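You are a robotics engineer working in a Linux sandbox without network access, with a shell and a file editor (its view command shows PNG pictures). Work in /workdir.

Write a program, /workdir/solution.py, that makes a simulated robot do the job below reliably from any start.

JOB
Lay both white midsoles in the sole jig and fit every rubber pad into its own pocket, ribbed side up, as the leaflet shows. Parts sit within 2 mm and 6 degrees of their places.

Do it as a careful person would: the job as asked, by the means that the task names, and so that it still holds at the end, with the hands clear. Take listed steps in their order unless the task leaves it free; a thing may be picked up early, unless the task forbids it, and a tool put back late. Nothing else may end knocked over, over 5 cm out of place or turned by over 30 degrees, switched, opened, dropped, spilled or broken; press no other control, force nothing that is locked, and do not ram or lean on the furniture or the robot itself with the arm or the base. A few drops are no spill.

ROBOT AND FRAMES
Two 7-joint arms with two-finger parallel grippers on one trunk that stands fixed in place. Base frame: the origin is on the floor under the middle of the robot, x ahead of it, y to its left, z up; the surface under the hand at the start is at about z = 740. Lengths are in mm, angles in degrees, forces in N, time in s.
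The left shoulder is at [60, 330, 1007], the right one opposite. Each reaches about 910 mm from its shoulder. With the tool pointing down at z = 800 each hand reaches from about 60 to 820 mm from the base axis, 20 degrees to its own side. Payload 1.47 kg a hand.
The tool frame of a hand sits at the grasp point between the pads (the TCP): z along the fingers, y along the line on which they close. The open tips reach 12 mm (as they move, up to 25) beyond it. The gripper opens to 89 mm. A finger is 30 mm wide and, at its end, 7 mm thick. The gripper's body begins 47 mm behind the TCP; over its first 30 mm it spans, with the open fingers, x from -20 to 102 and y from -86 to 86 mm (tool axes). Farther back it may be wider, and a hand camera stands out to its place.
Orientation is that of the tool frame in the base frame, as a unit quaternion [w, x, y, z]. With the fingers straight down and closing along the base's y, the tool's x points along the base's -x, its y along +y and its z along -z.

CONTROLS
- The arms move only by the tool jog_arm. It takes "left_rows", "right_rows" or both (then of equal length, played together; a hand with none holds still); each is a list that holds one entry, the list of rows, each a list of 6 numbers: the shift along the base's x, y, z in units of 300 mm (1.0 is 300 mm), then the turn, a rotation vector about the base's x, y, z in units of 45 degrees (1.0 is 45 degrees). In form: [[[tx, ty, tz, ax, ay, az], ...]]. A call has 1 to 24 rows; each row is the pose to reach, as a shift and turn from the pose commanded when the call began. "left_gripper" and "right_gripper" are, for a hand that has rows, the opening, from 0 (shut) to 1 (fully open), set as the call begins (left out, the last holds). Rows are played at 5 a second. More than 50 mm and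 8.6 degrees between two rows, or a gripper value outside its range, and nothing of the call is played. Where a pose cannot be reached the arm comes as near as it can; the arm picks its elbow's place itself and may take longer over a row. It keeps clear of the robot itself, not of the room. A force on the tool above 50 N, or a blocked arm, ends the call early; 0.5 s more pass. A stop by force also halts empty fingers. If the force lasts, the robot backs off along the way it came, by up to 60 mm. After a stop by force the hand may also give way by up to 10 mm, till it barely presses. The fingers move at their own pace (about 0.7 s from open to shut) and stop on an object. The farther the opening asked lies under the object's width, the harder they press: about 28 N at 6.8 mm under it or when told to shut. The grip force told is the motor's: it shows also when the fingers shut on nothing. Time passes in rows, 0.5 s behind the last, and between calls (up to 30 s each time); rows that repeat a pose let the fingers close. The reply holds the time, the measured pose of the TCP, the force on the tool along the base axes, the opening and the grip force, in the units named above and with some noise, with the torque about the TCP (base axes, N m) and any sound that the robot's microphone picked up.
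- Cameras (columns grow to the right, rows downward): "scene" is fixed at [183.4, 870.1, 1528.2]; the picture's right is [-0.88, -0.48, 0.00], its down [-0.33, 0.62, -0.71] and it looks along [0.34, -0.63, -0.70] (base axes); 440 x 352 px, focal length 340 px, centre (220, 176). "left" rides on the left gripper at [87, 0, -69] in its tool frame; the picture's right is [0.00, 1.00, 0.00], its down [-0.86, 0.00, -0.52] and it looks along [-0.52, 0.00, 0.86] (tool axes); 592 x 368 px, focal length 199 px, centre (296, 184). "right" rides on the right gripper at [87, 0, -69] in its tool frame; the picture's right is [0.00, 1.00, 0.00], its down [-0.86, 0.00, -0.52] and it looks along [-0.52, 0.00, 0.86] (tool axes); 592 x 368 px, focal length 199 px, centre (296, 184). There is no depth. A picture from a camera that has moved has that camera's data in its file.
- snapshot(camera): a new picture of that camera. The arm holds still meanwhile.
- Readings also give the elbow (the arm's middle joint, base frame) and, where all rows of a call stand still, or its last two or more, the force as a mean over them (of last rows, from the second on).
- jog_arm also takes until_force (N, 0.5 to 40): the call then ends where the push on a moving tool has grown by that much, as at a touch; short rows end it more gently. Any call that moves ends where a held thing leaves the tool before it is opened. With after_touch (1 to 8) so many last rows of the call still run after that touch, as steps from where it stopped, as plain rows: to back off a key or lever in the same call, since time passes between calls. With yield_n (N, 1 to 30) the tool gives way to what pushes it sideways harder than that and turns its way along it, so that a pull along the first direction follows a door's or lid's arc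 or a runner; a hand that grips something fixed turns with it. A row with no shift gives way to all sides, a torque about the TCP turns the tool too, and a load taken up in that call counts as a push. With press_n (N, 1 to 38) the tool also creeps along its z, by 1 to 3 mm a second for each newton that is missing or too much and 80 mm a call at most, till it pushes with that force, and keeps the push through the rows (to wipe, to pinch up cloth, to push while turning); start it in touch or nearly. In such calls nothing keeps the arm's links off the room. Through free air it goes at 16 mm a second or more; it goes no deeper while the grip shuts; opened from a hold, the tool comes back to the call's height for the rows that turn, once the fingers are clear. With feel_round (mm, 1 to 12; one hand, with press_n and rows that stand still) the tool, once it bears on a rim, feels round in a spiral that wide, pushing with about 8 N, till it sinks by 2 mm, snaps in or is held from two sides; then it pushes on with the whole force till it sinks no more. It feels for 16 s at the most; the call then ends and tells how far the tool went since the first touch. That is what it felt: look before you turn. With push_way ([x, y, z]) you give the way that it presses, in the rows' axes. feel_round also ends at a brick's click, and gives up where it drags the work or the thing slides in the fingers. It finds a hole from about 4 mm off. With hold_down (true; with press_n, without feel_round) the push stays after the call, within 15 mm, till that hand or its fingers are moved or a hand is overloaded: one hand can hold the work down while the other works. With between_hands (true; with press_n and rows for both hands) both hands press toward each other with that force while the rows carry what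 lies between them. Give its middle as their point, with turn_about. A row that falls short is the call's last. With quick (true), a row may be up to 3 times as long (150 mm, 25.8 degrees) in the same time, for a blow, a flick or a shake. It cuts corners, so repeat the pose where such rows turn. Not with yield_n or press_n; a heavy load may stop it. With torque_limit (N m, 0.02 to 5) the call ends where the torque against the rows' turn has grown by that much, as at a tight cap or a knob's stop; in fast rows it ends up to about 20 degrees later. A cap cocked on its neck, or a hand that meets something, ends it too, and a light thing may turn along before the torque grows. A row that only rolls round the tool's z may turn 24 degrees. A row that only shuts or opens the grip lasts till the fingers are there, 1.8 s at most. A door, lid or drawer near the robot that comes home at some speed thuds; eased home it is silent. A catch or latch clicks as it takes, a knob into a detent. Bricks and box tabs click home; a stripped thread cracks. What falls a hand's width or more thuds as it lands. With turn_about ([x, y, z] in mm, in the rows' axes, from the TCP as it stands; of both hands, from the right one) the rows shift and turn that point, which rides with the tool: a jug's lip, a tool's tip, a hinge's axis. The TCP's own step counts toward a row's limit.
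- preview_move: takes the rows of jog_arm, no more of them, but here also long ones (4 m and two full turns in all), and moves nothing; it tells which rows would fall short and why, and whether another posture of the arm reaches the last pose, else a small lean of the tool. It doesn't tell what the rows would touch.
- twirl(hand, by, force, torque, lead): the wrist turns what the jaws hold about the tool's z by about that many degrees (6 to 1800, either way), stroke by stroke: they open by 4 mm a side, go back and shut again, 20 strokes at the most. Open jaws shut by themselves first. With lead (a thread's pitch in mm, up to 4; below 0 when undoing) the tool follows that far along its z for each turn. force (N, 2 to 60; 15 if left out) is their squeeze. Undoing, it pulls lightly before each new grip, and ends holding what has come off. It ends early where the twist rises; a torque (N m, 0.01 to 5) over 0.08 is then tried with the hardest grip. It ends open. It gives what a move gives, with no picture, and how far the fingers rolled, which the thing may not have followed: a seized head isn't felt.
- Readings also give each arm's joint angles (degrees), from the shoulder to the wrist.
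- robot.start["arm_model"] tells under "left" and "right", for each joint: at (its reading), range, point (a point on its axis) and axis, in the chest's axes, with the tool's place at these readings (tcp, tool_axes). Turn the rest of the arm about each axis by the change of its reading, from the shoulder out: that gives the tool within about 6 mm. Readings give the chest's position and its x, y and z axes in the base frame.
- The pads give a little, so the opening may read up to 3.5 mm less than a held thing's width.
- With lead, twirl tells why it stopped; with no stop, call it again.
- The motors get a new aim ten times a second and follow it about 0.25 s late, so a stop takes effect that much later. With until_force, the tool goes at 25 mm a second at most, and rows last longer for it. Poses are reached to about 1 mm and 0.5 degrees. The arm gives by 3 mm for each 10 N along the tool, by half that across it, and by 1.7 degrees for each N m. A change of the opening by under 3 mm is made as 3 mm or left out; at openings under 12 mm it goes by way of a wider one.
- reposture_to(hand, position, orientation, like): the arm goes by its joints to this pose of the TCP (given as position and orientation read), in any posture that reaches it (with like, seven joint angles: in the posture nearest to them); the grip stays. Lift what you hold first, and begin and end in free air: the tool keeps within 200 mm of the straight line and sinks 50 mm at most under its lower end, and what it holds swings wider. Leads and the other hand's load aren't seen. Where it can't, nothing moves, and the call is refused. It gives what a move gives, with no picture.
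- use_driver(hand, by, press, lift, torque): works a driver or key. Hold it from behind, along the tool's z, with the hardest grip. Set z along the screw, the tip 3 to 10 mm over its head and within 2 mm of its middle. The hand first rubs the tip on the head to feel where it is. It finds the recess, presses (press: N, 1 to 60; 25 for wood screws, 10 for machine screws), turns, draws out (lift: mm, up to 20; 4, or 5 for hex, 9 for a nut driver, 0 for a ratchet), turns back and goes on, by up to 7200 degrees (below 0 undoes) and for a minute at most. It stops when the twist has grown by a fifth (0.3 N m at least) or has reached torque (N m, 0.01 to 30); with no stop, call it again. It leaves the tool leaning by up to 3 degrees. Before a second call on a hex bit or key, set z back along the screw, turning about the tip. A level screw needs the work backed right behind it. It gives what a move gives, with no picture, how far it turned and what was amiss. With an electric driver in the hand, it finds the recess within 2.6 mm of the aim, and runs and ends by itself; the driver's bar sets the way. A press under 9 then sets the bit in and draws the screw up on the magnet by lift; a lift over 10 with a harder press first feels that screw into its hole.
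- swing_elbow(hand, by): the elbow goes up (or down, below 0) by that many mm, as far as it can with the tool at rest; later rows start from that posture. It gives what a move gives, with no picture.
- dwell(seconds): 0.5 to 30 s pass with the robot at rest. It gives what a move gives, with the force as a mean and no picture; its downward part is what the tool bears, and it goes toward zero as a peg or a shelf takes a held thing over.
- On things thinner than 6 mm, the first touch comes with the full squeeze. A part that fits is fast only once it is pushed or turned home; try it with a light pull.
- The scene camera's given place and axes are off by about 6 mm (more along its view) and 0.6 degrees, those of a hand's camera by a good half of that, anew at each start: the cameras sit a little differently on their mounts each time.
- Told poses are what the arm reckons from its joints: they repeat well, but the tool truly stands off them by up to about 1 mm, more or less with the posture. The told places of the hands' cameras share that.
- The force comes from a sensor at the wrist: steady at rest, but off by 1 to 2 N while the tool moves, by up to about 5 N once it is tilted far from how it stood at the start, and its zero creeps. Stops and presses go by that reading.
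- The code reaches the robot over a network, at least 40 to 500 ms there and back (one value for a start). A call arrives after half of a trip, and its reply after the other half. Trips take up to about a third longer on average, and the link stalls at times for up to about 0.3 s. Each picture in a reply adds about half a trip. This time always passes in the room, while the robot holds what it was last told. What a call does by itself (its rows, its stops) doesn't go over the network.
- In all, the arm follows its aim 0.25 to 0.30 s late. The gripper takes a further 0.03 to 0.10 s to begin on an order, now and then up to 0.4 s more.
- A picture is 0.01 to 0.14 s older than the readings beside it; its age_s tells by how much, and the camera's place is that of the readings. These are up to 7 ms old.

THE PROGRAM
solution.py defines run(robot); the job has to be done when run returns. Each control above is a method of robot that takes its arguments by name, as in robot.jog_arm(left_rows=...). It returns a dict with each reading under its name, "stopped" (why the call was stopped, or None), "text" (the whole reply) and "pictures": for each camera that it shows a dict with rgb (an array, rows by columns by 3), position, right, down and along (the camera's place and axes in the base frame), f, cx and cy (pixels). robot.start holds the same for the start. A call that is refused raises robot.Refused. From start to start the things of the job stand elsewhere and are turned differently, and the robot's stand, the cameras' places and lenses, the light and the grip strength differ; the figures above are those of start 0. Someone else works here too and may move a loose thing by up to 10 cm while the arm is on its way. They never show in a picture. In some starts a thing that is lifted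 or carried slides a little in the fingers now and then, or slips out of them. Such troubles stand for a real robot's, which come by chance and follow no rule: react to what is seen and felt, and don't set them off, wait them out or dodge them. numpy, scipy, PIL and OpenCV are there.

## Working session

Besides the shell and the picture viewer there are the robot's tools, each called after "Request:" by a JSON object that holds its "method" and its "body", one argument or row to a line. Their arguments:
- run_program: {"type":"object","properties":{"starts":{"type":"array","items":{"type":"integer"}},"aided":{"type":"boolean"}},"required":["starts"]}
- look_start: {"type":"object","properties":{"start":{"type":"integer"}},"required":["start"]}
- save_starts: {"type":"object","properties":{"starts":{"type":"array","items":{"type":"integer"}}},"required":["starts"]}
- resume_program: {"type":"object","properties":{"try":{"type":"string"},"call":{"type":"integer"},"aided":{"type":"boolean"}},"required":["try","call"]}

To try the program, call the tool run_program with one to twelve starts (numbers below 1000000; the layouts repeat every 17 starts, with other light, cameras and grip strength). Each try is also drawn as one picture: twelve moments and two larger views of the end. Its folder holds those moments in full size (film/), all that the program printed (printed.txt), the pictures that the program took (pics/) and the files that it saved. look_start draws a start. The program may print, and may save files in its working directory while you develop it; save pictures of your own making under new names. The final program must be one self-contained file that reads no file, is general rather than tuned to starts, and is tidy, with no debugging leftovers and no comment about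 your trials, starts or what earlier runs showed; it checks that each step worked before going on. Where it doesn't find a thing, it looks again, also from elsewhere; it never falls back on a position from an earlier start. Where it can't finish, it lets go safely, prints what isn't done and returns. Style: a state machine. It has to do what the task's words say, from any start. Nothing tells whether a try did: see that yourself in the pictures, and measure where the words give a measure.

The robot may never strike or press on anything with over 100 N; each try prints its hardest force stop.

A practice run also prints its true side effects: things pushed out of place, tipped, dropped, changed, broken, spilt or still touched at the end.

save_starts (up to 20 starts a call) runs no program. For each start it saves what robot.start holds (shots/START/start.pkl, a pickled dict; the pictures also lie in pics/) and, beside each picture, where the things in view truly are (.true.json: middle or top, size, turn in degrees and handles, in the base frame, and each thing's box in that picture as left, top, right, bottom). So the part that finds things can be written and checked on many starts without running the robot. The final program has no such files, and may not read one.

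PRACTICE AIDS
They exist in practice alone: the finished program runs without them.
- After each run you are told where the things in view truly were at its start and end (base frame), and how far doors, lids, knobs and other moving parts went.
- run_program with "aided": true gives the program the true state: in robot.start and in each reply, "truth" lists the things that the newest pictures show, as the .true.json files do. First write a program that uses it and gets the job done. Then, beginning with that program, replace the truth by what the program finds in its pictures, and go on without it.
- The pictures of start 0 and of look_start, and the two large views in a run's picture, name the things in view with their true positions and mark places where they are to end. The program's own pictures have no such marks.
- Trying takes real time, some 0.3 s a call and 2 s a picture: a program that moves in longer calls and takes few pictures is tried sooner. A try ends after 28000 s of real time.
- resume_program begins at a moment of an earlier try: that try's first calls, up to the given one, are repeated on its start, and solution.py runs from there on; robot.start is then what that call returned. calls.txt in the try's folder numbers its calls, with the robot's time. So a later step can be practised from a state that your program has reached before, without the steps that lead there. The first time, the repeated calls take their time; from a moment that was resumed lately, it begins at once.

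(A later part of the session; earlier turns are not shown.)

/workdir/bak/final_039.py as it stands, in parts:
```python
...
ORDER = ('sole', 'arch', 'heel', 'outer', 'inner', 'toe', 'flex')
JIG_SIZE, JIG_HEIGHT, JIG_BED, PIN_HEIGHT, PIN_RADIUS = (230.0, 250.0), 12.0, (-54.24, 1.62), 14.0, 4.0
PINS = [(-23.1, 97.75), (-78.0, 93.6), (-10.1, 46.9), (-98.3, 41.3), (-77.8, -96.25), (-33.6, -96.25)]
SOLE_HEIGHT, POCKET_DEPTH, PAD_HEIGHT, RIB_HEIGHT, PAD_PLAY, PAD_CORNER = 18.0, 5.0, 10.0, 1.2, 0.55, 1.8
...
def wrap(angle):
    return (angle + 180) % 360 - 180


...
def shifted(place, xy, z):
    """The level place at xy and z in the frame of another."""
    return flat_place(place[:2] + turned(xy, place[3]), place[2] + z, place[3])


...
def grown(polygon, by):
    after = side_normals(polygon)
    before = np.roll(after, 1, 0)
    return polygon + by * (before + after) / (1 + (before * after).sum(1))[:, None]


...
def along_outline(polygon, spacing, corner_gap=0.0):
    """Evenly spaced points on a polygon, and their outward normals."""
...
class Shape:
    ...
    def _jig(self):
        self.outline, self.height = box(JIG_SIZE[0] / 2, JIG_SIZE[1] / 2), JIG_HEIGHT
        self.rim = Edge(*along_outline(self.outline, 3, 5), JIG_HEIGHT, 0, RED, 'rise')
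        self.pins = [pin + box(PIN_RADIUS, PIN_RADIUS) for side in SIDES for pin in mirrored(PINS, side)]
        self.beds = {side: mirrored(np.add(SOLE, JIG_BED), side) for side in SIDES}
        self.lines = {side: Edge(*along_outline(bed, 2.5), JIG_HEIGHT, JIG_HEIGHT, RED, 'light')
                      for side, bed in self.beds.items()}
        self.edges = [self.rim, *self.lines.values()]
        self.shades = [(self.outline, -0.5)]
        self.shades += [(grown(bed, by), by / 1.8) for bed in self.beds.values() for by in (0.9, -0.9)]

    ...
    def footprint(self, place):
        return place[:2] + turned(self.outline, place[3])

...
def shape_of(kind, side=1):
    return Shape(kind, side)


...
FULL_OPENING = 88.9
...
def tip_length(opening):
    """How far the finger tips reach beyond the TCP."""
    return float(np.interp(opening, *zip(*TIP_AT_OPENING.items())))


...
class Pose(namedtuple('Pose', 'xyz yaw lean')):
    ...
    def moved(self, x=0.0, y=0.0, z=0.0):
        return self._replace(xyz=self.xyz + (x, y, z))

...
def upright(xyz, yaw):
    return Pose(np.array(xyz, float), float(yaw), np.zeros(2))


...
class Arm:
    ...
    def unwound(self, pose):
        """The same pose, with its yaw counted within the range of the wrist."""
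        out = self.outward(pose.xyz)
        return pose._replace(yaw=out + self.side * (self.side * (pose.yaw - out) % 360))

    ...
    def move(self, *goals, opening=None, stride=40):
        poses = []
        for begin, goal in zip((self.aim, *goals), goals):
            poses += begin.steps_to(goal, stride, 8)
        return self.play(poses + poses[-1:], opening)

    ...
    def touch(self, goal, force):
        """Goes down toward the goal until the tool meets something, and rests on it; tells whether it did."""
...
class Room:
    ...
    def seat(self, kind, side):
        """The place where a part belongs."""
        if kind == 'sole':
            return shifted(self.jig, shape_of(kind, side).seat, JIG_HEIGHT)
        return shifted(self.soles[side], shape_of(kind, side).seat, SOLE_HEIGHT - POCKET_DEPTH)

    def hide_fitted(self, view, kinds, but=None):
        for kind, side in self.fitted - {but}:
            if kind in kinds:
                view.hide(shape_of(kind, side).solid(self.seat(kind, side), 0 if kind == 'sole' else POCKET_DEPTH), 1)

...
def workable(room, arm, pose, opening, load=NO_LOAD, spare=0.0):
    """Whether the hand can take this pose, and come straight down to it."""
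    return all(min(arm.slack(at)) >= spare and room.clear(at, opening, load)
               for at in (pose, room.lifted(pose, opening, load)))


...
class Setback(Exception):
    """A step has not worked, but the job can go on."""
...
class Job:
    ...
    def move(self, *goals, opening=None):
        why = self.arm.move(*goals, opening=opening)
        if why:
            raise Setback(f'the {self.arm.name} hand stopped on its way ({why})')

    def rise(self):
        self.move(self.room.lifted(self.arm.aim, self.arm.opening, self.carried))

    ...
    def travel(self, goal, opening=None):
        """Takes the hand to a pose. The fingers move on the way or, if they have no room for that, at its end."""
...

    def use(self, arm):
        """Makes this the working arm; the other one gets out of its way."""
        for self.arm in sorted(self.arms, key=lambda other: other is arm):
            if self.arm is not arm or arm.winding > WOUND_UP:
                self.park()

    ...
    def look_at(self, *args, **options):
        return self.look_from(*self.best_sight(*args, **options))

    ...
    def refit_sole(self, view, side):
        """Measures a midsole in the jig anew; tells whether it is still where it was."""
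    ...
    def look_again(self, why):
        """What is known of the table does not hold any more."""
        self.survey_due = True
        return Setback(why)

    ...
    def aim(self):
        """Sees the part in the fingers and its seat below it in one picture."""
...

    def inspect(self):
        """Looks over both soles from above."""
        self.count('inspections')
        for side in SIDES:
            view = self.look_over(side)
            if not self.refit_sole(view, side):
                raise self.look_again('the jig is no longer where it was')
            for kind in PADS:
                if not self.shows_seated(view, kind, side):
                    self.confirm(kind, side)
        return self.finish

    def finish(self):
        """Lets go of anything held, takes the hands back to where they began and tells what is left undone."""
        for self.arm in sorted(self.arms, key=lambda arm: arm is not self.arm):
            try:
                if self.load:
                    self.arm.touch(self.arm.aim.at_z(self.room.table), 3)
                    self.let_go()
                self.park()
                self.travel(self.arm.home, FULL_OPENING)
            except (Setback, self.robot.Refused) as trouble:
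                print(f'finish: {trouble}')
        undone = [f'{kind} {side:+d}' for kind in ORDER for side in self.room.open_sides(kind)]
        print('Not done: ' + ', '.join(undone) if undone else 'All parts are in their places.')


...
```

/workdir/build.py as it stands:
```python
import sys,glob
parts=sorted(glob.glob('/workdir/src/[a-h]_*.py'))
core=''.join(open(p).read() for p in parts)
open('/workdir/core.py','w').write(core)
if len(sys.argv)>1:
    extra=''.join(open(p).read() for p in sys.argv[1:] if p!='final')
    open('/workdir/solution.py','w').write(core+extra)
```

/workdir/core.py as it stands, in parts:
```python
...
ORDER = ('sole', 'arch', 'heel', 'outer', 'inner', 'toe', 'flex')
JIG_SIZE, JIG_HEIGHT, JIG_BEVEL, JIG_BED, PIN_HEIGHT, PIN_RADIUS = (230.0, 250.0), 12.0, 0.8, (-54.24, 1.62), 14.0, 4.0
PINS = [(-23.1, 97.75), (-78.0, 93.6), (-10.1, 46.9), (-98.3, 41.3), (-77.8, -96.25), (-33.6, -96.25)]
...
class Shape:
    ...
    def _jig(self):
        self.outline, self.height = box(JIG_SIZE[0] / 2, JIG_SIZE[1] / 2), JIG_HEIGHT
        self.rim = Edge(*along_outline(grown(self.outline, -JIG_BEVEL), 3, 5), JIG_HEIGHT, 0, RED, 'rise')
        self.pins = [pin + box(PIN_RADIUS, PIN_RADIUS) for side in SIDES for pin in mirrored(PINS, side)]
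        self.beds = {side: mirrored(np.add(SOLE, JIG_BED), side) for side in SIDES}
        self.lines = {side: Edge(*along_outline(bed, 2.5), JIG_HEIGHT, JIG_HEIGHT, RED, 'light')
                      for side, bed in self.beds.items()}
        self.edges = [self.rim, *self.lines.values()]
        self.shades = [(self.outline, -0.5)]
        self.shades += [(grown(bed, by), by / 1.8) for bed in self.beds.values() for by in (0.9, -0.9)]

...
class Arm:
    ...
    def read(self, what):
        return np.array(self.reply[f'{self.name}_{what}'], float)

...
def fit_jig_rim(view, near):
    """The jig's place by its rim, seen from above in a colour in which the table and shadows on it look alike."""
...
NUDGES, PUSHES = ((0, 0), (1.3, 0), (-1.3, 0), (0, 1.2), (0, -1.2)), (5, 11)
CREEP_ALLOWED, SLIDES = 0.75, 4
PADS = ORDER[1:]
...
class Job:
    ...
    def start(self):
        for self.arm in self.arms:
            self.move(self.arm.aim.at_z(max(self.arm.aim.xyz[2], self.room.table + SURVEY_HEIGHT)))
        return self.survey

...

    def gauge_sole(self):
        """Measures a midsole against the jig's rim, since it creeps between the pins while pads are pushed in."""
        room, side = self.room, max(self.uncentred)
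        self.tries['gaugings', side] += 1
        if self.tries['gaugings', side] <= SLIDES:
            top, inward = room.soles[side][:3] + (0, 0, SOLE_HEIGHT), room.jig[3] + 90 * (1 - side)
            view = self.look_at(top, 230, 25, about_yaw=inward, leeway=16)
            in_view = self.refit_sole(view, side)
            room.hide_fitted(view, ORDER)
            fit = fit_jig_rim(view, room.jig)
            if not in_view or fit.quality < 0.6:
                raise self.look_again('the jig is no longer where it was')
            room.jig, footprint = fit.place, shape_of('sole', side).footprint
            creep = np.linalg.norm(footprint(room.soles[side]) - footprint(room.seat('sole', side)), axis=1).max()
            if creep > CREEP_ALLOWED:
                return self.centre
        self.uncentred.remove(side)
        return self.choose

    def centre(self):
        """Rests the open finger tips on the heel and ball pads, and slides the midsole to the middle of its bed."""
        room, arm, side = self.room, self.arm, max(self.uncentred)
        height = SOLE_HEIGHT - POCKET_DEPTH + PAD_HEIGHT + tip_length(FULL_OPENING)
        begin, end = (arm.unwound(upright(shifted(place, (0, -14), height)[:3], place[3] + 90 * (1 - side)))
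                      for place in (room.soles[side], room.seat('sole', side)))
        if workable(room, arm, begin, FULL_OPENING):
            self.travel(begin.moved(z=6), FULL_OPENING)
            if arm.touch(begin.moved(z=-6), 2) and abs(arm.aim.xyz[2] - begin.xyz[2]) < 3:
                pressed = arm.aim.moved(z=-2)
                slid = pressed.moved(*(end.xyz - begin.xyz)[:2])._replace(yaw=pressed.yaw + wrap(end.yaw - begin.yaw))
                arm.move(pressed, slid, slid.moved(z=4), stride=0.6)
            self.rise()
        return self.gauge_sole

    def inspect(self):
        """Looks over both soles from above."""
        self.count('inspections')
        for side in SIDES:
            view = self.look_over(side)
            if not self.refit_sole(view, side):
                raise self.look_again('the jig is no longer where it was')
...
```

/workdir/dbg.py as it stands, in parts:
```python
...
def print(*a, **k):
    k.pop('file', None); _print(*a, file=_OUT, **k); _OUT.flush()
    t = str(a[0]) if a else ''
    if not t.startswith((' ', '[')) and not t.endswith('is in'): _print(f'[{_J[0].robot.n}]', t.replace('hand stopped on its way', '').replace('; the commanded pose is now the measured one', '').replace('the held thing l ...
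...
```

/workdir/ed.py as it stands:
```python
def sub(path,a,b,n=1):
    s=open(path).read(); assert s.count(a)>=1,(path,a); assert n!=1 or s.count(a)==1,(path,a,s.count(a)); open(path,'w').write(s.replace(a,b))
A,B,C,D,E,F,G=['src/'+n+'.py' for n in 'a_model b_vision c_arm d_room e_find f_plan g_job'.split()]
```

```bash
cd /workdir && cat > t70.py <<'E'
import glob,re,collections,numpy as np
C=collections.Counter(); E=[]
for p in sorted(glob.glob('runs/0[2-4]*_start*/full.txt')):
    t=open(p).read()
    for m in re.finditer(r'\] insert want (\[.*?\]).*\n((?:     .*\n)*)(?:.*\n)',t):
        w=np.array(eval(m.group(1))); T=[np.array(eval(x)) for x in re.findall(r'touch (\[.*?\])',m.group(2))]
        kind=re.findall(r'\] approach (\w+)',t[:m.start()])
        if not kind or not T: continue
        C[kind[-1],len(T)]+=1; E.append(T[0]-w)
        if len(T)>1: print(p[5:18],kind[-1],[np.round(x-w,1).tolist() for x in T][:5],'50N' if '50 N' in m.group(2) else '')
print(sorted(C.items())); E=np.array(E); print(E.mean(0),E.std(0))
E
python t70.py | cut -c1-200 | tail -50
```

```text
028_start27/f outer [[-0.0, 0.5, 3.1], [-0.0, 0.5, -0.6]] 
028_start27/f inner [[-0.5, 0.1, 2.3], [0.3, 0.6, -0.9]] 
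031_start30/f toe [[0.7, -0.3, 4.6], [0.2, -0.3, -0.1]] 
031_start31/f heel [[-0.1, 0.9, 3.1], [0.4, 0.4, -0.2]] 
031_start31/f outer [[0.1, 0.3, 3.6], [0.4, -0.0, 2.7], [-1.2, -1.0, -0.8]] 
031_start33/f inner [[-0.0, 0.4, 3.5], [0.3, -0.1, -0.9]] 
031_start33/f inner [[0.5, 0.7, 3.2], [0.2, 0.7, -1.1]] 
031_start33/f flex [[0.5, -0.0, 4.6], [0.6, 0.3, 3.5]] 
032_start34/f toe [[-0.1, -0.6, 3.5], [0.9, -0.7, 3.3], [-0.7, 0.8, 3.0], [-0.6, 0.4, -0.5]] 
032_start35/f toe [[0.2, -0.4, 3.8], [0.4, -0.2, 0.3]] 
032_start36/f toe [[-0.0, -0.5, 3.5], [0.4, 0.0, -0.4]] 
032_start37/f inner [[0.1, -0.2, 2.6], [0.1, -0.6, -0.8]] 
035_start107/ toe [[0.4, 0.6, 2.7], [-0.0, 0.2, -0.6]] 
035_start108/ outer [[0.7, -0.4, 3.1], [0.4, 0.2, 0.3]] 
035_start108/ toe [[0.2, 0.2, 3.3], [0.8, -0.2, 0.0]] 
035_start109/ heel [[0.3, -1.3, 3.7], [0.1, -0.3, -0.1]] 
035_start109/ outer [[0.4, 0.8, 3.6], [-0.2, 0.0, -0.3]] 
035_start109/ inner [[0.7, -0.3, 3.7], [0.6, -0.4, -0.1]] 
035_start109/ toe [[-0.2, -0.4, 3.5], [0.2, -0.4, -0.3]] 
035_start110/ arch [[0.4, 0.7, 3.8], [0.7, 0.4, -0.0]] 
035_start110/ heel [[0.6, -0.5, 3.6], [-0.1, 0.6, -0.7]] 
035_start111/ outer [[0.1, -0.4, 2.2], [0.1, 0.4, -1.2]] 
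035_start112/ inner [[0.3, 0.7, 3.4], [0.5, 0.0, -0.0]] 
035_start113/ arch [[0.2, -0.2, 3.3], [0.3, -0.6, -0.8]] 
035_start113/ toe [[-0.4, 0.3, 3.2], [0.2, -0.1, 0.1]] 
035_start114/ arch [[0.1, -0.7, 6.6], [-0.1, -0.8, 2.1]] 
035_start115/ outer [[-0.1, 0.3, 3.6], [0.7, -0.2, -0.5]] 
035_start115/ inner [[0.2, 1.1, 3.7], [0.0, 0.2, -0.0]] 
035_start116/ outer [[0.2, -0.4, 3.1], [-0.4, -0.4, 0.0]] 
035_start116/ outer [[0.5, 0.7, 2.8], [0.1, -0.1, -0.4]] 
037_start117/ inner [[0.6, -0.3, 4.3], [0.5, -0.2, 0.3]] 
037_start117/ toe [[0.0, -0.1, 4.2], [1.4, 0.4, 0.1]] 
037_start117/ toe [[0.5, -0.2, 3.9], [0.7, 0.0, 0.1]] 
037_start119/ outer [[0.2, -0.3, 3.3], [0.2, 0.5, -0.4]] 
037_start119/ toe [[1.0, 0.1, 4.1], [0.6, 0.1, 3.5], [0.4, -0.3, 3.6], [0.5, -0.2, 3.3], [0.6, 0.1, 3.9]] 
043_start120/ heel [[0.3, -0.1, 3.5], [-0.6, 0.0, -0.7]] 
043_start120/ toe [[0.3, 0.1, 2.3], [0.4, -0.5, -1.1]] 
043_start121/ arch [[-0.1, -0.1, 3.4], [0.5, 0.4, -0.2]] 
043_start121/ toe [[0.5, 0.1, 3.3], [0.0, 0.2, -0.4]] 
043_start122/ arch [[1.0, -0.9, 3.6], [0.3, -0.2, -0.3]] 
043_start123/ outer [[0.2, -0.0, 3.4], [-0.2, -0.0, -0.3]] 
043_start123/ inner [[0.3, 0.2, 3.1], [0.4, 0.0, -0.9]] 
043_start123/ inner [[-0.5, 0.4, 3.3], [0.1, 0.1, -0.4]] 
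043_start123/ toe [[0.6, -0.4, 4.1], [-0.9, 0.6, -0.2]] 50N
043_start125/ inner [[0.1, -0.0, 3.9], [-0.1, -0.4, 3.6], [-0.9, -0.1, 0.0]] 
043_start126/ toe [[0.5, 0.5, 3.3], [-0.1, 0.2, -0.1]] 
043_start128/ inner [[0.6, 0.6, 4.0], [0.3, 0.1, 2.6], [0.3, -1.5, -0.5]] 
043_start128/ toe [[0.2, 0.5, 2.9], [-0.0, 0.2, 0.3]] 
[(('arch', 1), 91), (('arch', 2), 11), (('flex', 1), 93), (('flex', 2), 6), (('flex', 10), 1), (('heel', 1), 93), (('heel', 2), 7), (('heel', 5), 1), (('inner', 1), 80), (('inner', 2), 19), (('inner',
[ 2.18716502e-01 -7.05218618e-05  8.88363893e-01] [0.34874899 0.39079554 1.59600847]
```

```bash
cd /workdir && cat > e1.py <<'E'
from ed import *
import re
sub(A,"JIG_SIZE, JIG_HEIGHT, JIG_BEVEL, JIG_BED, PIN_HEIGHT, PIN_RADIUS = (230.0, 250.0), 12.0, 0.8, (-54.24, 1.62), 14.0, 4.0","JIG_SIZE, JIG_HEIGHT, JIG_BED, PIN_HEIGHT, PIN_RADIUS = (230.0, 250.0), 12.0, (-54.24, 1.62), 14.0, 4.0")
sub(A,"along_outline(grown(self.outline, -JIG_BEVEL), 3, 5)","along_outline(self.outline, 3, 5)")
sub(G,"(5, 11)","(5, 9)")
sub(G,"CREEP_ALLOWED, SLIDES = 0.75, 4","CREEP_ALLOWED, GAUGINGS = 0.9, 6")
s=open(G).read()
i=s.index("    def gauge_sole(self):"); j=s.index("    def inspect(self):")
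s=s[:i]+'''    def gauge_sole(self):
        """Measures a midsole against the jig's rim, since it creeps between the pins while pads are pushed in."""
        room, side = self.room, max(self.uncentred)
        self.tries['gaugings', side] += 1
        if self.tries['gaugings', side] > GAUGINGS:
            print(f'sole {side:+d} may lie off the middle of its bed')
        else:
            top, inward = room.soles[side][:3] + (0, 0, SOLE_HEIGHT), room.jig[3] + 90 * (1 - side)
            view = self.look_at(top, 230, 25, about_yaw=inward, leeway=16)
            in_view = self.refit_sole(view, side)
            room.hide_fitted(view, ORDER)
            fit = fit_jig_rim(view, room.jig)
            if not in_view or fit.quality < 0.6:
                raise self.look_again('the jig is no longer where it was')
            room.jig, footprint = fit.place, shape_of('sole', side).footprint
            creep = np.linalg.norm(footprint(room.soles[side]) - footprint(room.seat('sole', side)), axis=1).max()
            if creep > CREEP_ALLOWED:
                return self.centre
        self.uncentred.remove(side)
        del self.tries['gaugings', side]
        return self.choose

    def centre(self):
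        """Rests the open finger tips on the heel and ball pads, and slides the midsole to the middle of its bed."""
        room, side = self.room, max(self.uncentred)
        height = SOLE_HEIGHT - POCKET_DEPTH + PAD_HEIGHT + tip_length(FULL_OPENING)
        now, goal = (shifted(place, (0, -14), height) for place in (room.soles[side], room.seat('sole', side)))
        for arm, turn in product(self.working_arm_first(), (90 - 90 * side, 90 + 90 * side)):
            pose = arm.unwound(upright(now[:3], now[3] + turn))
            if workable(room, arm, pose, FULL_OPENING):
                break
        else:
            raise Setback('no hand reaches the sole to slide it')
        self.use(arm)
        self.travel(pose.moved(z=6), FULL_OPENING)
        if arm.touch(pose.moved(z=-6), 2) and abs(arm.aim.xyz[2] - pose.xyz[2]) < 3:
            pressed = arm.aim.moved(z=-2)
            slid = pressed.moved(*(goal - now)[:2])._replace(yaw=pressed.yaw + wrap(goal[3] - now[3]))
            arm.move(pressed, slid, slid.moved(z=4), stride=0.6)
        self.rise()
        return self.gauge_sole

'''+s[j:]
open(G,'w').write(s)
sub(G,'''    def use(self, arm):''','''    def working_arm_first(self):
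        return sorted(self.arms, key=lambda arm: arm is not self.arm)

    def use(self, arm):''')
sub(G,"for self.arm in sorted(self.arms, key=lambda arm: arm is not self.arm):","for self.arm in self.working_arm_first():")
E
python e1.py && python build.py dbg.py && python -c "import solution" && diff <(cat src/[a-h]_*.py) bak/final_039.py | cut -c1-130 | head -120
```

```text
1155,1163d1154
< def fit_jig_rim(view, near):
<     """The jig's place by its rim, seen from above in a colour in which the table and shadows on it look alike."""
<     jig = shape_of('jig')
<     around = to_world(near, at_height(along_outline(grown(jig.outline, 20), 10)[0], 0))
<     table = np.median(view.sample(view.project(around)[None])[0][0], 0)
<     rim = jig.rim._replace(channel=2 * table.mean() * (RED - 0.95 * BLUE) / table)
<     return fit_edges([view], [rim], near, (3, 3, 0, 2, 0, 0), (4, 2, 1.5))
< 
< 
1424,1425c1415
< NUDGES, PUSHES = ((0, 0), (1.3, 0), (-1.3, 0), (0, 1.2), (0, -1.2)), (5, 9)
< CREEP_ALLOWED, GAUGINGS = 0.9, 6
---
> NUDGES, PUSHES = ((0, 0), (1.3, 0), (-1.3, 0), (0, 1.2), (0, -1.2)), (5, 11)
1447c1437
<     When all parts are in:         choose > gauge_sole (> centre > gauge_sole) > choose > inspect > finish
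---
>     When all parts are in:         choose > inspect > finish
1454c1444
<         self.survey_views, self.decoys, self.fallen, self.uncentred, self.tries = [], [], [], set(), Counter()
---
>         self.survey_views, self.decoys, self.fallen, self.tries = [], [], [], Counter()
1526,1528d1515
<     def working_arm_first(self):
<         return sorted(self.arms, key=lambda arm: arm is not self.arm)
< 
1735c1722
<             return self.gauge_sole if self.uncentred else self.inspect
---
>             return self.inspect
1952d1938
<         self.uncentred.add(side)
2003c1989
<     # ------------------------------------------------------------ trouble
---
>     # ------------------------------------------------------------ trouble, and the end
2081,2124d2066
<     # ------------------------------------------------------------ the end
< 
<     def gauge_sole(self):
<         """Measures a midsole against the jig's rim, since it creeps between the pins while pads are pushed in."""
<         room, side = self.room, max(self.uncentred)
<         self.tries['gaugings', side] += 1
<         if self.tries['gaugings', side] > GAUGINGS:
<             print(f'sole {side:+d} may lie off the middle of its bed')
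<         else:
<             top, inward = room.soles[side][:3] + (0, 0, SOLE_HEIGHT), room.jig[3] + 90 * (1 - side)
<             view = self.look_at(top, 230, 25, about_yaw=inward, leeway=16)
<             in_view = self.refit_sole(view, side)
<             room.hide_fitted(view, ORDER)
<             fit = fit_jig_rim(view, room.jig)
<             if not in_view or fit.quality < 0.6:
<                 raise self.look_again('the jig is no longer where it was')
<             room.jig, footprint = fit.place, shape_of('sole', side).footprint
<             creep = np.linalg.norm(footprint(room.soles[side]) - footprint(room.seat('sole', side)), axis=1).max()
<             if creep > CREEP_ALLOWED:
<                 return self.centre
<         self.uncentred.remove(side)
<         del self.tries['gaugings', side]
<         return self.choose
< 
<     def centre(self):
<         """Rests the open finger tips on the heel and ball pads, and slides the midsole to the middle of its bed."""
<         room, side = self.room, max(self.uncentred)
<         height = SOLE_HEIGHT - POCKET_DEPTH + PAD_HEIGHT + tip_length(FULL_OPENING)
<         now, goal = (shifted(place, (0, -14), height) for place in (room.soles[side], room.seat('sole', side)))
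<         for arm, turn in product(self.working_arm_first(), (90 - 90 * side, 90 + 90 * side)):
<             pose = arm.unwound(upright(now[:3], now[3] + turn))
<             if workable(room, arm, pose, FULL_OPENING):
<                 break
<         else:
<             raise Setback('no hand reaches the sole to slide it')
<         self.use(arm)
<         self.travel(pose.moved(z=6), FULL_OPENING)
<         if arm.touch(pose.moved(z=-6), 2) and abs(arm.aim.xyz[2] - pose.xyz[2]) < 3:
<             pressed = arm.aim.moved(z=-2)
<             slid = pressed.moved(*(goal - now)[:2])._replace(yaw=pressed.yaw + wrap(goal[3] - now[3]))
<             arm.move(pressed, slid, slid.moved(z=4), stride=0.6)
<         self.rise()
<         return self.gauge_sole
< 
2139c2081
<         for self.arm in self.working_arm_first():
---
>         for self.arm in sorted(self.arms, key=lambda arm: arm is not self.arm):
```

Request:
{"method": "run_program", "body": {
  "starts": [129,130,131,132,133,134,135,136,138],
  "aided": true
}}

```text
start 129: the program ran to its end; ended at 855 s after 439 calls; force stops 0; side effects: none; picture: runs/044_start129/film.png
truly, at the start (base frame, mm): sole jig middle [590.0, 60.0, 753.0], turned -90.0 degrees; midsole middle [617.0, 249.0, 749.0], turned -100.0 degrees; heel pad middle [602.0, 455.0, 745.0], turned -129.0 degrees; arch plate middle [798.0, 444.0, 745.0], turned 53.0 degrees; inner ball pad middle [704.0, -151.0, 745.0], turned -149.0 degrees; outer ball pad middle [610.0, 385.0, 745.0], turned 59.0 degrees; flex pad middle [550.0, -326.0, 745.0], turned 0.0 degrees; toe pad middle [359.0, 426.0, 745.0], turned 128.0 degrees; midsole middle [541.0, -128.0, 749.0], turned -93.0 degrees; heel pad middle [657.0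, -227.0, 745.0], turned 89.0 degrees; arch plate middle [470.0, -210.0, 745.0], turned -73.0 degrees; inner ball pad middle [693.0, 404.0, 745.0], turned -129.0 degrees; outer ball pad middle [802.0, -205.0, 745.0], turned -28.0 degrees; flex pad middle [778.0, 335.0, 745.0], turned 94.0 degrees; toe pad middle [442.0, -317.0, 745.0], turned 136.0 degrees; leaflet middle [889.0, 60.0, 873.0], turned -90.0 degrees
truly, at the end (base frame, mm): sole jig middle [590.0, 60.0, 753.0], turned -90.0 degrees; midsole middle [592.0, 114.0, 761.0], turned -90.0 degrees; heel pad middle [516.0, 116.0, 770.0], turned -90.0 degrees; arch plate middle [573.0, 119.0, 770.0], turned -90.0 degrees; inner ball pad middle [629.0, 96.0, 770.0], turned -90.0 degrees; outer ball pad middle [621.0, 133.0, 770.0], turned -91.0 degrees; flex pad middle [652.0, 115.0, 770.0], turned -90.0 degrees; toe pad middle [677.0, 114.0, 770.0], turned -90.0 degrees; midsole middle [592.0, 6.0, 761.0], turned -90.0 degrees; heel pad middle [516.0, 4.0, 770.0], turned -90.0 degrees; arch plate middle [573.0, 0.0, 770.0], turned -90.0 degrees; inner ball pad middle [629.0, 23.0, 770.0], turned -90.0 degrees; outer ball pad middle [621.0, -13.0, 770.0], turned -89.0 degrees; flex pad middle [652.0, 5.0, 770.0], turned -90.0 degrees; toe pad middle [675.0, 5.0, 770.0], turned -90.0 degrees; leaflet middle [889.0, 60.0, 873.0], turned -90.0 degrees
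[439] All parts are in their places.

start 130: the program ran to its end; ended at 799 s after 435 calls; force stops 0; side effects: none; picture: runs/044_start130/film.png
truly, at the start (base frame, mm): sole jig middle [590.0, -40.0, 753.0], turned -90.0 degrees; midsole middle [512.0, 182.0, 749.0], turned -85.0 degrees; heel pad middle [390.0, 42.0, 745.0], turned 60.0 degrees; arch plate middle [705.0, 132.0, 745.0], turned -124.0 degrees; inner ball pad middle [901.0, -300.0, 745.0], turned 122.0 degrees; outer ball pad middle [408.0, 271.0, 745.0], turned -10.0 degrees; flex pad middle [657.0, -422.0, 745.0], turned 9.0 degrees; toe pad middle [530.0, 353.0, 745.0], turned 120.0 degrees; midsole middle [508.0, -234.0, 749.0], turned -100.0 degrees; heel pad middle [506.0, -414.0, 745.0], turned 153.0 degrees; arch plate middle [470.0, -331.0, 745.0], turned -90.0 degrees; inner ball pad middle [803.0, 237.0, 745.0], turned 68.0 degrees; outer ball pad middle [664.0, -279.0, 745.0], turned 163.0 degrees; flex pad middle [702.0, 223.0, 745.0], turned -115.0 degrees; toe pad middle [339.0, -404.0, 745.0], turned -88.0 degrees
truly, at the end (base frame, mm): sole jig middle [590.0, -40.0, 753.0], turned -90.0 degrees; midsole middle [591.0, 14.0, 761.0], turned -90.0 degrees; heel pad middle [515.0, 16.0, 770.0], turned -90.0 degrees; arch plate middle [572.0, 20.0, 770.0], turned -90.0 degrees; inner ball pad middle [628.0, -3.0, 770.0], turned -90.0 degrees; outer ball pad middle [620.0, 33.0, 770.0], turned -90.0 degrees; flex pad middle [652.0, 14.0, 770.0], turned -90.0 degrees; toe pad middle [675.0, 13.0, 770.0], turned -91.0 degrees; midsole middle [591.0, -94.0, 761.0], turned -90.0 degrees; heel pad middle [515.0, -96.0, 770.0], turned -91.0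 degrees; arch plate middle [572.0, -100.0, 770.0], turned -90.0 degrees; inner ball pad middle [629.0, -76.0, 770.0], turned -90.0 degrees; outer ball pad middle [620.0, -113.0, 770.0], turned -89.0 degrees; flex pad middle [652.0, -94.0, 770.0], turned -89.0 degrees; toe pad middle [676.0, -93.0, 770.0], turned -90.0 degrees
[435] All parts are in their places.

start 131: the program ran to its end; ended at 820 s after 458 calls; force stops 0; side effects: none; picture: runs/044_start131/film.png
truly, at the start (base frame, mm): sole jig middle [590.0, 10.0, 753.0], turned -90.0 degrees; midsole middle [604.0, 198.0, 749.0], turned -82.0 degrees; heel pad middle [395.0, 130.0, 745.0], turned 96.0 degrees; arch plate middle [711.0, 352.0, 745.0], turned -89.0 degrees; inner ball pad middle [360.0, -311.0, 745.0], turned -68.0 degrees; outer ball pad middle [466.0, 402.0, 745.0], turned 31.0 degrees; flex pad middle [638.0, -374.0, 745.0], turned -18.0 degrees; toe pad middle [524.0, 309.0, 745.0], turned -110.0 degrees; midsole middle [580.0, -173.0, 749.0], turned -84.0 degrees; heel pad middle [728.0, -320.0, 745.0], turned -109.0 degrees; arch plate middle [526.0, -327.0, 745.0], turned -88.0 degrees; inner ball pad middle [763.0, 281.0, 745.0], turned -68.0 degrees; outer ball pad middle [864.0, -382.0, 745.0], turned -16.0 degrees; flex pad middle [391.0, 371.0, 745.0], turned -55.0 degrees; toe pad middle [323.0, -185.0, 745.0], turned 177.0 degrees
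truly, at the end (base frame, mm): sole jig middle [590.0, 10.0, 753.0], turned -90.0 degrees; midsole middle [592.0, 64.0, 761.0], turned -90.0 degrees; heel pad middle [515.0, 66.0, 770.0], turned -90.0 degrees; arch plate middle [572.0, 70.0, 770.0], turned -90.0 degrees; inner ball pad middle [629.0, 46.0, 770.0], turned -91.0 degrees; outer ball pad middle [620.0, 83.0, 770.0], turned -90.0 degrees; flex pad middle [653.0, 64.0, 770.0], turned -90.0 degrees; toe pad middle [675.0, 64.0, 770.0], turned -90.0 degrees; midsole middle [591.0, -44.0, 761.0], turned -90.0 degrees; heel pad middle [515.0, -46.0, 770.0], turned -90.0 degrees; arch plate middle [572.0, -49.0, 770.0], turned -90.0 degrees; inner ball pad middle [629.0, -26.0, 770.0], turned -90.0 degrees; outer ball pad middle [621.0, -64.0, 770.0], turned -90.0 degrees; flex pad middle [652.0, -45.0, 770.0], turned -90.0 degrees; toe pad middle [676.0, -44.0, 770.0], turned -90.0 degrees
[184] carry: the left  (stopped in row 6 (left hand): SLIP)
[193] found outer True astray False at [458.0, 346.0, 745.0] tilt 0 in 2s; truth
[293] locate: no toe where one was expected
[458] All parts are in their places.

start 132: the program ran to its end; ended at 954 s after 521 calls; force stops 0; side effects: none; picture: runs/044_start132/film.png
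truly, at the start (base frame, mm): sole jig middle [640.0, 10.0, 753.0], turned -90.0 degrees; midsole middle [546.0, 212.0, 749.0], turned -84.0 degrees; heel pad middle [769.0, 383.0, 745.0], turned -51.0 degrees; arch plate middle [580.0, 338.0, 745.0], turned 75.0 degrees; inner ball pad middle [903.0, -229.0, 745.0], turned -131.0 degrees; outer ball pad middle [476.0, 5.0, 745.0], turned 94.0 degrees; flex pad middle [734.0, -290.0, 745.0], turned 22.0 degrees; toe pad middle [582.0, 429.0, 745.0], turned -134.0 degrees; midsole middle [611.0, -184.0, 749.0], turned -87.0 degrees; heel pad middle [847.0, -368.0, 745.0], turned -169.0 degrees; arch plate middle [559.0, -268.0, 745.0], turned -67.0 degrees; inner ball pad middle [891.0, 371.0, 745.0], turned -25.0 degrees; outer ball pad middle [437.0, -357.0, 745.0], turned 147.0 degrees; flex pad middle [503.0, 353.0, 745.0], turned 118.0 degrees; toe pad middle [574.0, -346.0, 745.0], turned -153.0 degrees
truly, at the end (base frame, mm): sole jig middle [641.0, 10.0, 753.0], turned -90.0 degrees; midsole middle [642.0, 64.0, 761.0], turned -90.0 degrees; heel pad middle [566.0, 65.0, 770.0], turned -90.0 degrees; arch plate middle [623.0, 70.0, 770.0], turned -89.0 degrees; inner ball pad middle [680.0, 46.0, 770.0], turned -91.0 degrees; outer ball pad middle [671.0, 83.0, 770.0], turned -91.0 degrees; flex pad middle [702.0, 65.0, 770.0], turned -90.0 degrees; toe pad middle [727.0, 64.0, 770.0], turned -90.0 degrees; midsole middle [643.0, -44.0, 761.0], turned -90.0 degrees; heel pad middle [567.0, -46.0, 770.0], turned -90.0 degrees; arch plate middle [624.0, -51.0, 770.0], turned -90.0 degrees; inner ball pad middle [681.0, -26.0, 770.0], turned -89.0 degrees; outer ball pad middle [672.0, -63.0, 770.0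], turned -91.0 degrees; flex pad middle [703.0, -44.0, 770.0], turned -89.0 degrees; toe pad middle [727.0, -44.0, 770.0], turned -90.0 degrees
[76] insert: the sole does not go into its seat
[214] carry: the left  (stopped in row 8 (left hand): SLIP)
[222] found heel True astray False at [690.0, 258.0, 744.0] tilt 0 in 5s; truth
[280] insert: the grip on the outer has changed
[289] found outer True astray True at [674.0, -64.0, 771.0] tilt 10 in 3s; truth
[521] All parts are in their places.

start 133: the program ran to its end; ended at 928 s after 428 calls; force stops 0; side effects: none; picture: runs/044_start133/film.png
truly, at the start (base frame, mm): sole jig middle [590.0, 60.0, 753.0], turned -90.0 degrees; midsole middle [607.0, 269.0, 749.0], turned -89.0 degrees; heel pad middle [571.0, 476.0, 745.0], turned 179.0 degrees; arch plate middle [878.0, 301.0, 745.0], turned -31.0 degrees; inner ball pad middle [674.0, -223.0, 745.0], turned -81.0 degrees; outer ball pad middle [582.0, 409.0, 745.0], turned 29.0 degrees; flex pad middle [570.0, -296.0, 745.0], turned 11.0 degrees; toe pad middle [321.0, 209.0, 745.0], turned 101.0 degrees; midsole middle [599.0, -138.0, 749.0], turned -93.0 degrees; heel pad middle [461.0, -343.0, 745.0], turned 93.0 degrees; arch plate middle [506.0, -236.0, 745.0], turned -89.0 degrees; inner ball pad middle [484.0, 362.0, 745.0], turned 119.0 degrees; outer ball pad middle [449.0, -160.0, 745.0], turned -37.0 degrees; flex pad middle [872.0, 370.0, 745.0], turned -20.0 degrees; toe pad middle [329.0, -25.0, 745.0], turned 131.0 degrees
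truly, at the end (base frame, mm): sole jig middle [590.0, 60.0, 753.0], turned -90.0 degrees; midsole middle [592.0, 114.0, 761.0], turned -90.0 degrees; heel pad middle [516.0, 116.0, 770.0], turned -90.0 degrees; arch plate middle [573.0, 119.0, 770.0], turned -90.0 degrees; inner ball pad middle [629.0, 96.0, 770.0], turned -91.0 degrees; outer ball pad middle [621.0, 133.0, 770.0], turned -90.0 degrees; flex pad middle [652.0, 115.0, 770.0], turned -90.0 degrees; toe pad middle [676.0, 114.0, 770.0], turned -90.0 degrees; midsole middle [591.0, 6.0, 761.0], turned -90.0 degrees; heel pad middle [515.0, 4.0, 770.0], turned -90.0 degrees; arch plate middle [572.0, 0.0, 770.0], turned -90.0 degrees; inner ball pad middle [629.0, 23.0, 770.0], turned -90.0 degrees; outer ball pad middle [620.0, -13.0, 770.0], turned -90.0 degrees; flex pad middle [652.0, 5.0, 770.0], turned -90.0 degrees; toe pad middle [676.0, 6.0, 770.0], turned -90.0 degrees
[428] All parts are in their places.

start 134: the program ran to its end; ended at 780 s after 410 calls; force stops 0; side effects: none; picture: runs/044_start134/film.png
truly, at the start (base frame, mm): sole jig middle [590.0, 60.0, 753.0], turned -90.0 degrees; midsole middle [557.0, 248.0, 749.0], turned -95.0 degrees; heel pad middle [648.0, 354.0, 745.0], turned 38.0 degrees; arch plate middle [342.0, 341.0, 745.0], turned 69.0 degrees; inner ball pad middle [599.0, -240.0, 745.0], turned -62.0 degrees; outer ball pad middle [665.0, 456.0, 745.0], turned 64.0 degrees; flex pad middle [649.0, -315.0, 745.0], turned 14.0 degrees; toe pad middle [514.0, 357.0, 745.0], turned 40.0 degrees; midsole middle [598.0, -136.0, 749.0], turned -82.0 degrees; heel pad middle [805.0, -278.0, 745.0], turned -45.0 degrees; arch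 plate middle [503.0, -228.0, 745.0], turned -75.0 degrees; inner ball pad middle [720.0, 392.0, 745.0], turned -152.0 degrees; outer ball pad middle [459.0, -326.0, 745.0], turned 24.0 degrees; flex pad middle [540.0, 438.0, 745.0], turned 91.0 degrees; toe pad middle [358.0, -15.0, 745.0], turned -8.0 degrees
truly, at the end (base frame, mm): sole jig middle [590.0, 60.0, 753.0], turned -90.0 degrees; midsole middle [592.0, 114.0, 761.0], turned -90.0 degrees; heel pad middle [516.0, 116.0, 770.0], turned -90.0 degrees; arch plate middle [572.0, 120.0, 770.0], turned -90.0 degrees; inner ball pad middle [630.0, 96.0, 770.0], turned -91.0 degrees; outer ball pad middle [621.0, 133.0, 770.0], turned -91.0 degrees; flex pad middle [652.0, 115.0, 770.0], turned -90.0 degrees; toe pad middle [676.0, 114.0, 770.0], turned -90.0 degrees; midsole middle [592.0, 6.0, 761.0], turned -90.0 degrees; heel pad middle [516.0, 4.0, 770.0], turned -90.0 degrees; arch plate middle [572.0, 0.0, 770.0], turned -90.0 degrees; inner ball pad middle [630.0, 23.0, 770.0], turned -90.0 degrees; outer ball pad middle [621.0, -13.0, 770.0], turned -89.0 degrees; flex pad middle [653.0, 5.0, 770.0], turned -90.0 degrees; toe pad middle [676.0, 6.0, 770.0], turned -90.0 degrees
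[410] All parts are in their places.

start 135: the program ran to its end; ended at 914 s after 433 calls; force stops 0; side effects: none; picture: runs/044_start135/film.png
truly, at the start (base frame, mm): sole jig middle [590.0, 60.0, 753.0], turned -90.0 degrees; midsole middle [580.0, 253.0, 749.0], turned -92.0 degrees; heel pad middle [588.0, 436.0, 745.0], turned 133.0 degrees; arch plate middle [481.0, 372.0, 745.0], turned 122.0 degrees; inner ball pad middle [682.0, -243.0, 745.0], turned 102.0 degrees; outer ball pad middle [439.0, 268.0, 745.0], turned 82.0 degrees; flex pad middle [500.0, -269.0, 745.0], turned 41.0 degrees; toe pad middle [810.0, 387.0, 745.0], turned 11.0 degrees; midsole middle [616.0, -120.0, 749.0], turned -94.0 degrees; heel pad middle [387.0, -153.0, 745.0], turned 69.0 degrees; arch plate middle [392.0, -221.0, 745.0], turned -115.0 degrees; inner ball pad middle [709.0, 389.0, 745.0], turned 86.0 degrees; outer ball pad middle [756.0, -270.0, 745.0], turned 23.0 degrees; flex pad middle [379.0, 484.0, 745.0], turned -146.0 degrees; toe pad middle [843.0, -177.0, 745.0], turned 172.0 degrees
truly, at the end (base frame, mm): sole jig middle [499.0, 54.0, 753.0], turned -89.0 degrees; midsole middle [500.0, 108.0, 761.0], turned -89.0 degrees; heel pad middle [424.0, 109.0, 770.0], turned -90.0 degrees; arch plate middle [481.0, 113.0, 770.0], turned -89.0 degrees; inner ball pad middle [538.0, 91.0, 770.0], turned -89.0 degrees; outer ball pad middle [530.0, 127.0, 770.0], turned -90.0 degrees; flex pad middle [561.0, 109.0, 770.0], turned -90.0 degrees; toe pad middle [585.0, 108.0, 770.0], turned -89.0 degrees; midsole middle [502.0, -1.0, 761.0], turned -89.0 degrees; heel pad middle [426.0, -4.0, 770.0], turned -89.0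 degrees; arch plate middle [483.0, -7.0, 770.0], turned -89.0 degrees; inner ball pad middle [539.0, 18.0, 770.0], turned -89.0 degrees; outer ball pad middle [531.0, -20.0, 770.0], turned -88.0 degrees; flex pad middle [563.0, 0.0, 770.0], turned -89.0 degrees; toe pad middle [586.0, 2.0, 770.0], turned -88.0 degrees
[64] aim: the jig is no longer where it was
[433] All parts are in their places.

start 136: the program ran to its end; ended at 997 s after 478 calls; force stops 0; side effects: none; picture: runs/044_start136/film.png
truly, at the start (base frame, mm): sole jig middle [590.0, 160.0, 753.0], turned -90.0 degrees; midsole middle [596.0, 399.0, 749.0], turned -91.0 degrees; heel pad middle [743.0, 335.0, 745.0], turned 177.0 degrees; arch plate middle [451.0, 467.0, 745.0], turned -98.0 degrees; inner ball pad middle [855.0, -191.0, 745.0], turned -113.0 degrees; outer ball pad middle [522.0, 590.0, 745.0], turned 97.0 degrees; flex pad middle [681.0, -231.0, 745.0], turned 11.0 degrees; toe pad middle [536.0, 523.0, 745.0], turned -37.0 degrees; midsole middle [615.0, -32.0, 749.0], turned -97.0 degrees; heel pad middle [706.0, -142.0, 745.0], turned -112.0 degrees; arch plate middle [457.0, -59.0, 745.0], turned -91.0 degrees; inner ball pad middle [750.0, 405.0, 745.0], turned 122.0 degrees; outer ball pad middle [778.0, -110.0, 745.0], turned 101.0 degrees; flex pad middle [322.0, 522.0, 745.0], turned 160.0 degrees; toe pad middle [485.0, -160.0, 745.0], turned 137.0 degrees
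truly, at the end (base frame, mm): sole jig middle [590.0, 160.0, 753.0], turned -90.0 degrees; midsole middle [592.0, 214.0, 761.0], turned -90.0 degrees; heel pad middle [516.0, 216.0, 770.0], turned -90.0 degrees; arch plate middle [573.0, 220.0, 770.0], turned -90.0 degrees; inner ball pad middle [630.0, 197.0, 770.0], turned -90.0 degrees; outer ball pad middle [621.0, 234.0, 770.0], turned -90.0 degrees; flex pad middle [653.0, 215.0, 770.0], turned -90.0 degrees; toe pad middle [676.0, 213.0, 770.0], turned -91.0 degrees; midsole middle [591.0, 105.0, 761.0], turned -90.0 degrees; heel pad middle [515.0, 104.0, 770.0], turned -90.0 degrees; arch plate middle [572.0, 100.0, 770.0], turned -91.0 degrees; inner ball pad middle [629.0, 123.0, 770.0], turned -90.0 degrees; outer ball pad middle [620.0, 86.0, 770.0], turned -90.0 degrees; flex pad middle [652.0, 105.0, 770.0], turned -90.0 degrees; toe pad middle [676.0, 106.0, 770.0], turned -90.0 degrees
[260] approach: the inner is no longer where it was
[263] locate: no inner where one was expected
[478] All parts are in their places.

start 138: the program ran to its end; ended at 871 s after 481 calls; force stops 0; side effects: none; picture: runs/044_start138/film.png
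truly, at the start (base frame, mm): sole jig middle [590.0, 110.0, 753.0], turned -90.0 degrees; midsole middle [590.0, 302.0, 749.0], turned -93.0 degrees; heel pad middle [636.0, 399.0, 745.0], turned 22.0 degrees; arch plate middle [522.0, 514.0, 745.0], turned -96.0 degrees; inner ball pad middle [380.0, 127.0, 745.0], turned 28.0 degrees; outer ball pad middle [743.0, 338.0, 745.0], turned -128.0 degrees; flex pad middle [563.0, -281.0, 745.0], turned -7.0 degrees; toe pad middle [600.0, 543.0, 745.0], turned 37.0 degrees; midsole middle [478.0, -93.0, 749.0], turned -89.0 degrees; heel pad middle [409.0, -247.0, 745.0], turned -34.0 degrees; arch plate middle [635.0, -132.0, 745.0], turned -57.0 degrees; inner ball pad middle [750.0, 424.0, 745.0], turned 42.0 degrees; outer ball pad middle [757.0, -161.0, 745.0], turned 38.0 degrees; flex pad middle [327.0, 282.0, 745.0], turned 147.0 degrees; toe pad middle [893.0, -174.0, 745.0], turned -143.0 degrees; leaflet middle [885.0, 123.0, 873.0], turned -89.0 degrees
truly, at the end (base frame, mm): sole jig middle [590.0, 110.0, 753.0], turned -90.0 degrees; midsole middle [592.0, 164.0, 761.0], turned -90.0 degrees; heel pad middle [515.0, 166.0, 770.0], turned -90.0 degrees; arch plate middle [573.0, 170.0, 770.0], turned -90.0 degrees; inner ball pad middle [629.0, 147.0, 770.0], turned -91.0 degrees; outer ball pad middle [620.0, 184.0, 770.0], turned -91.0 degrees; flex pad middle [653.0, 164.0, 770.0], turned -90.0 degrees; toe pad middle [676.0, 163.0, 770.0], turned -90.0 degrees; midsole middle [592.0, 56.0, 761.0], turned -90.0 degrees; heel pad middle [516.0, 54.0, 770.0], turned -90.0 degrees; arch plate middle [573.0, 50.0, 770.0], turned -89.0 degrees; inner ball pad middle [629.0, 74.0, 770.0], turned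 -90.0 degrees; outer ball pad middle [621.0, 37.0, 770.0], turned -90.0 degrees; flex pad middle [653.0, 55.0, 770.0], turned -90.0 degrees; toe pad middle [676.0, 57.0, 770.0], turned -90.0 degrees; leaflet middle [885.0, 123.0, 873.0], turned -89.0 degrees
[83] carry: the grip on the sole has changed
[164] carry: the left  (stopped in row 5 (left hand): SLIP)
[173] found heel True astray False at [625.0, 374.0, 745.0] tilt 0 in 5s; truth
[352] insert: the toe does not go into its seat
[481] All parts are in their places.
```

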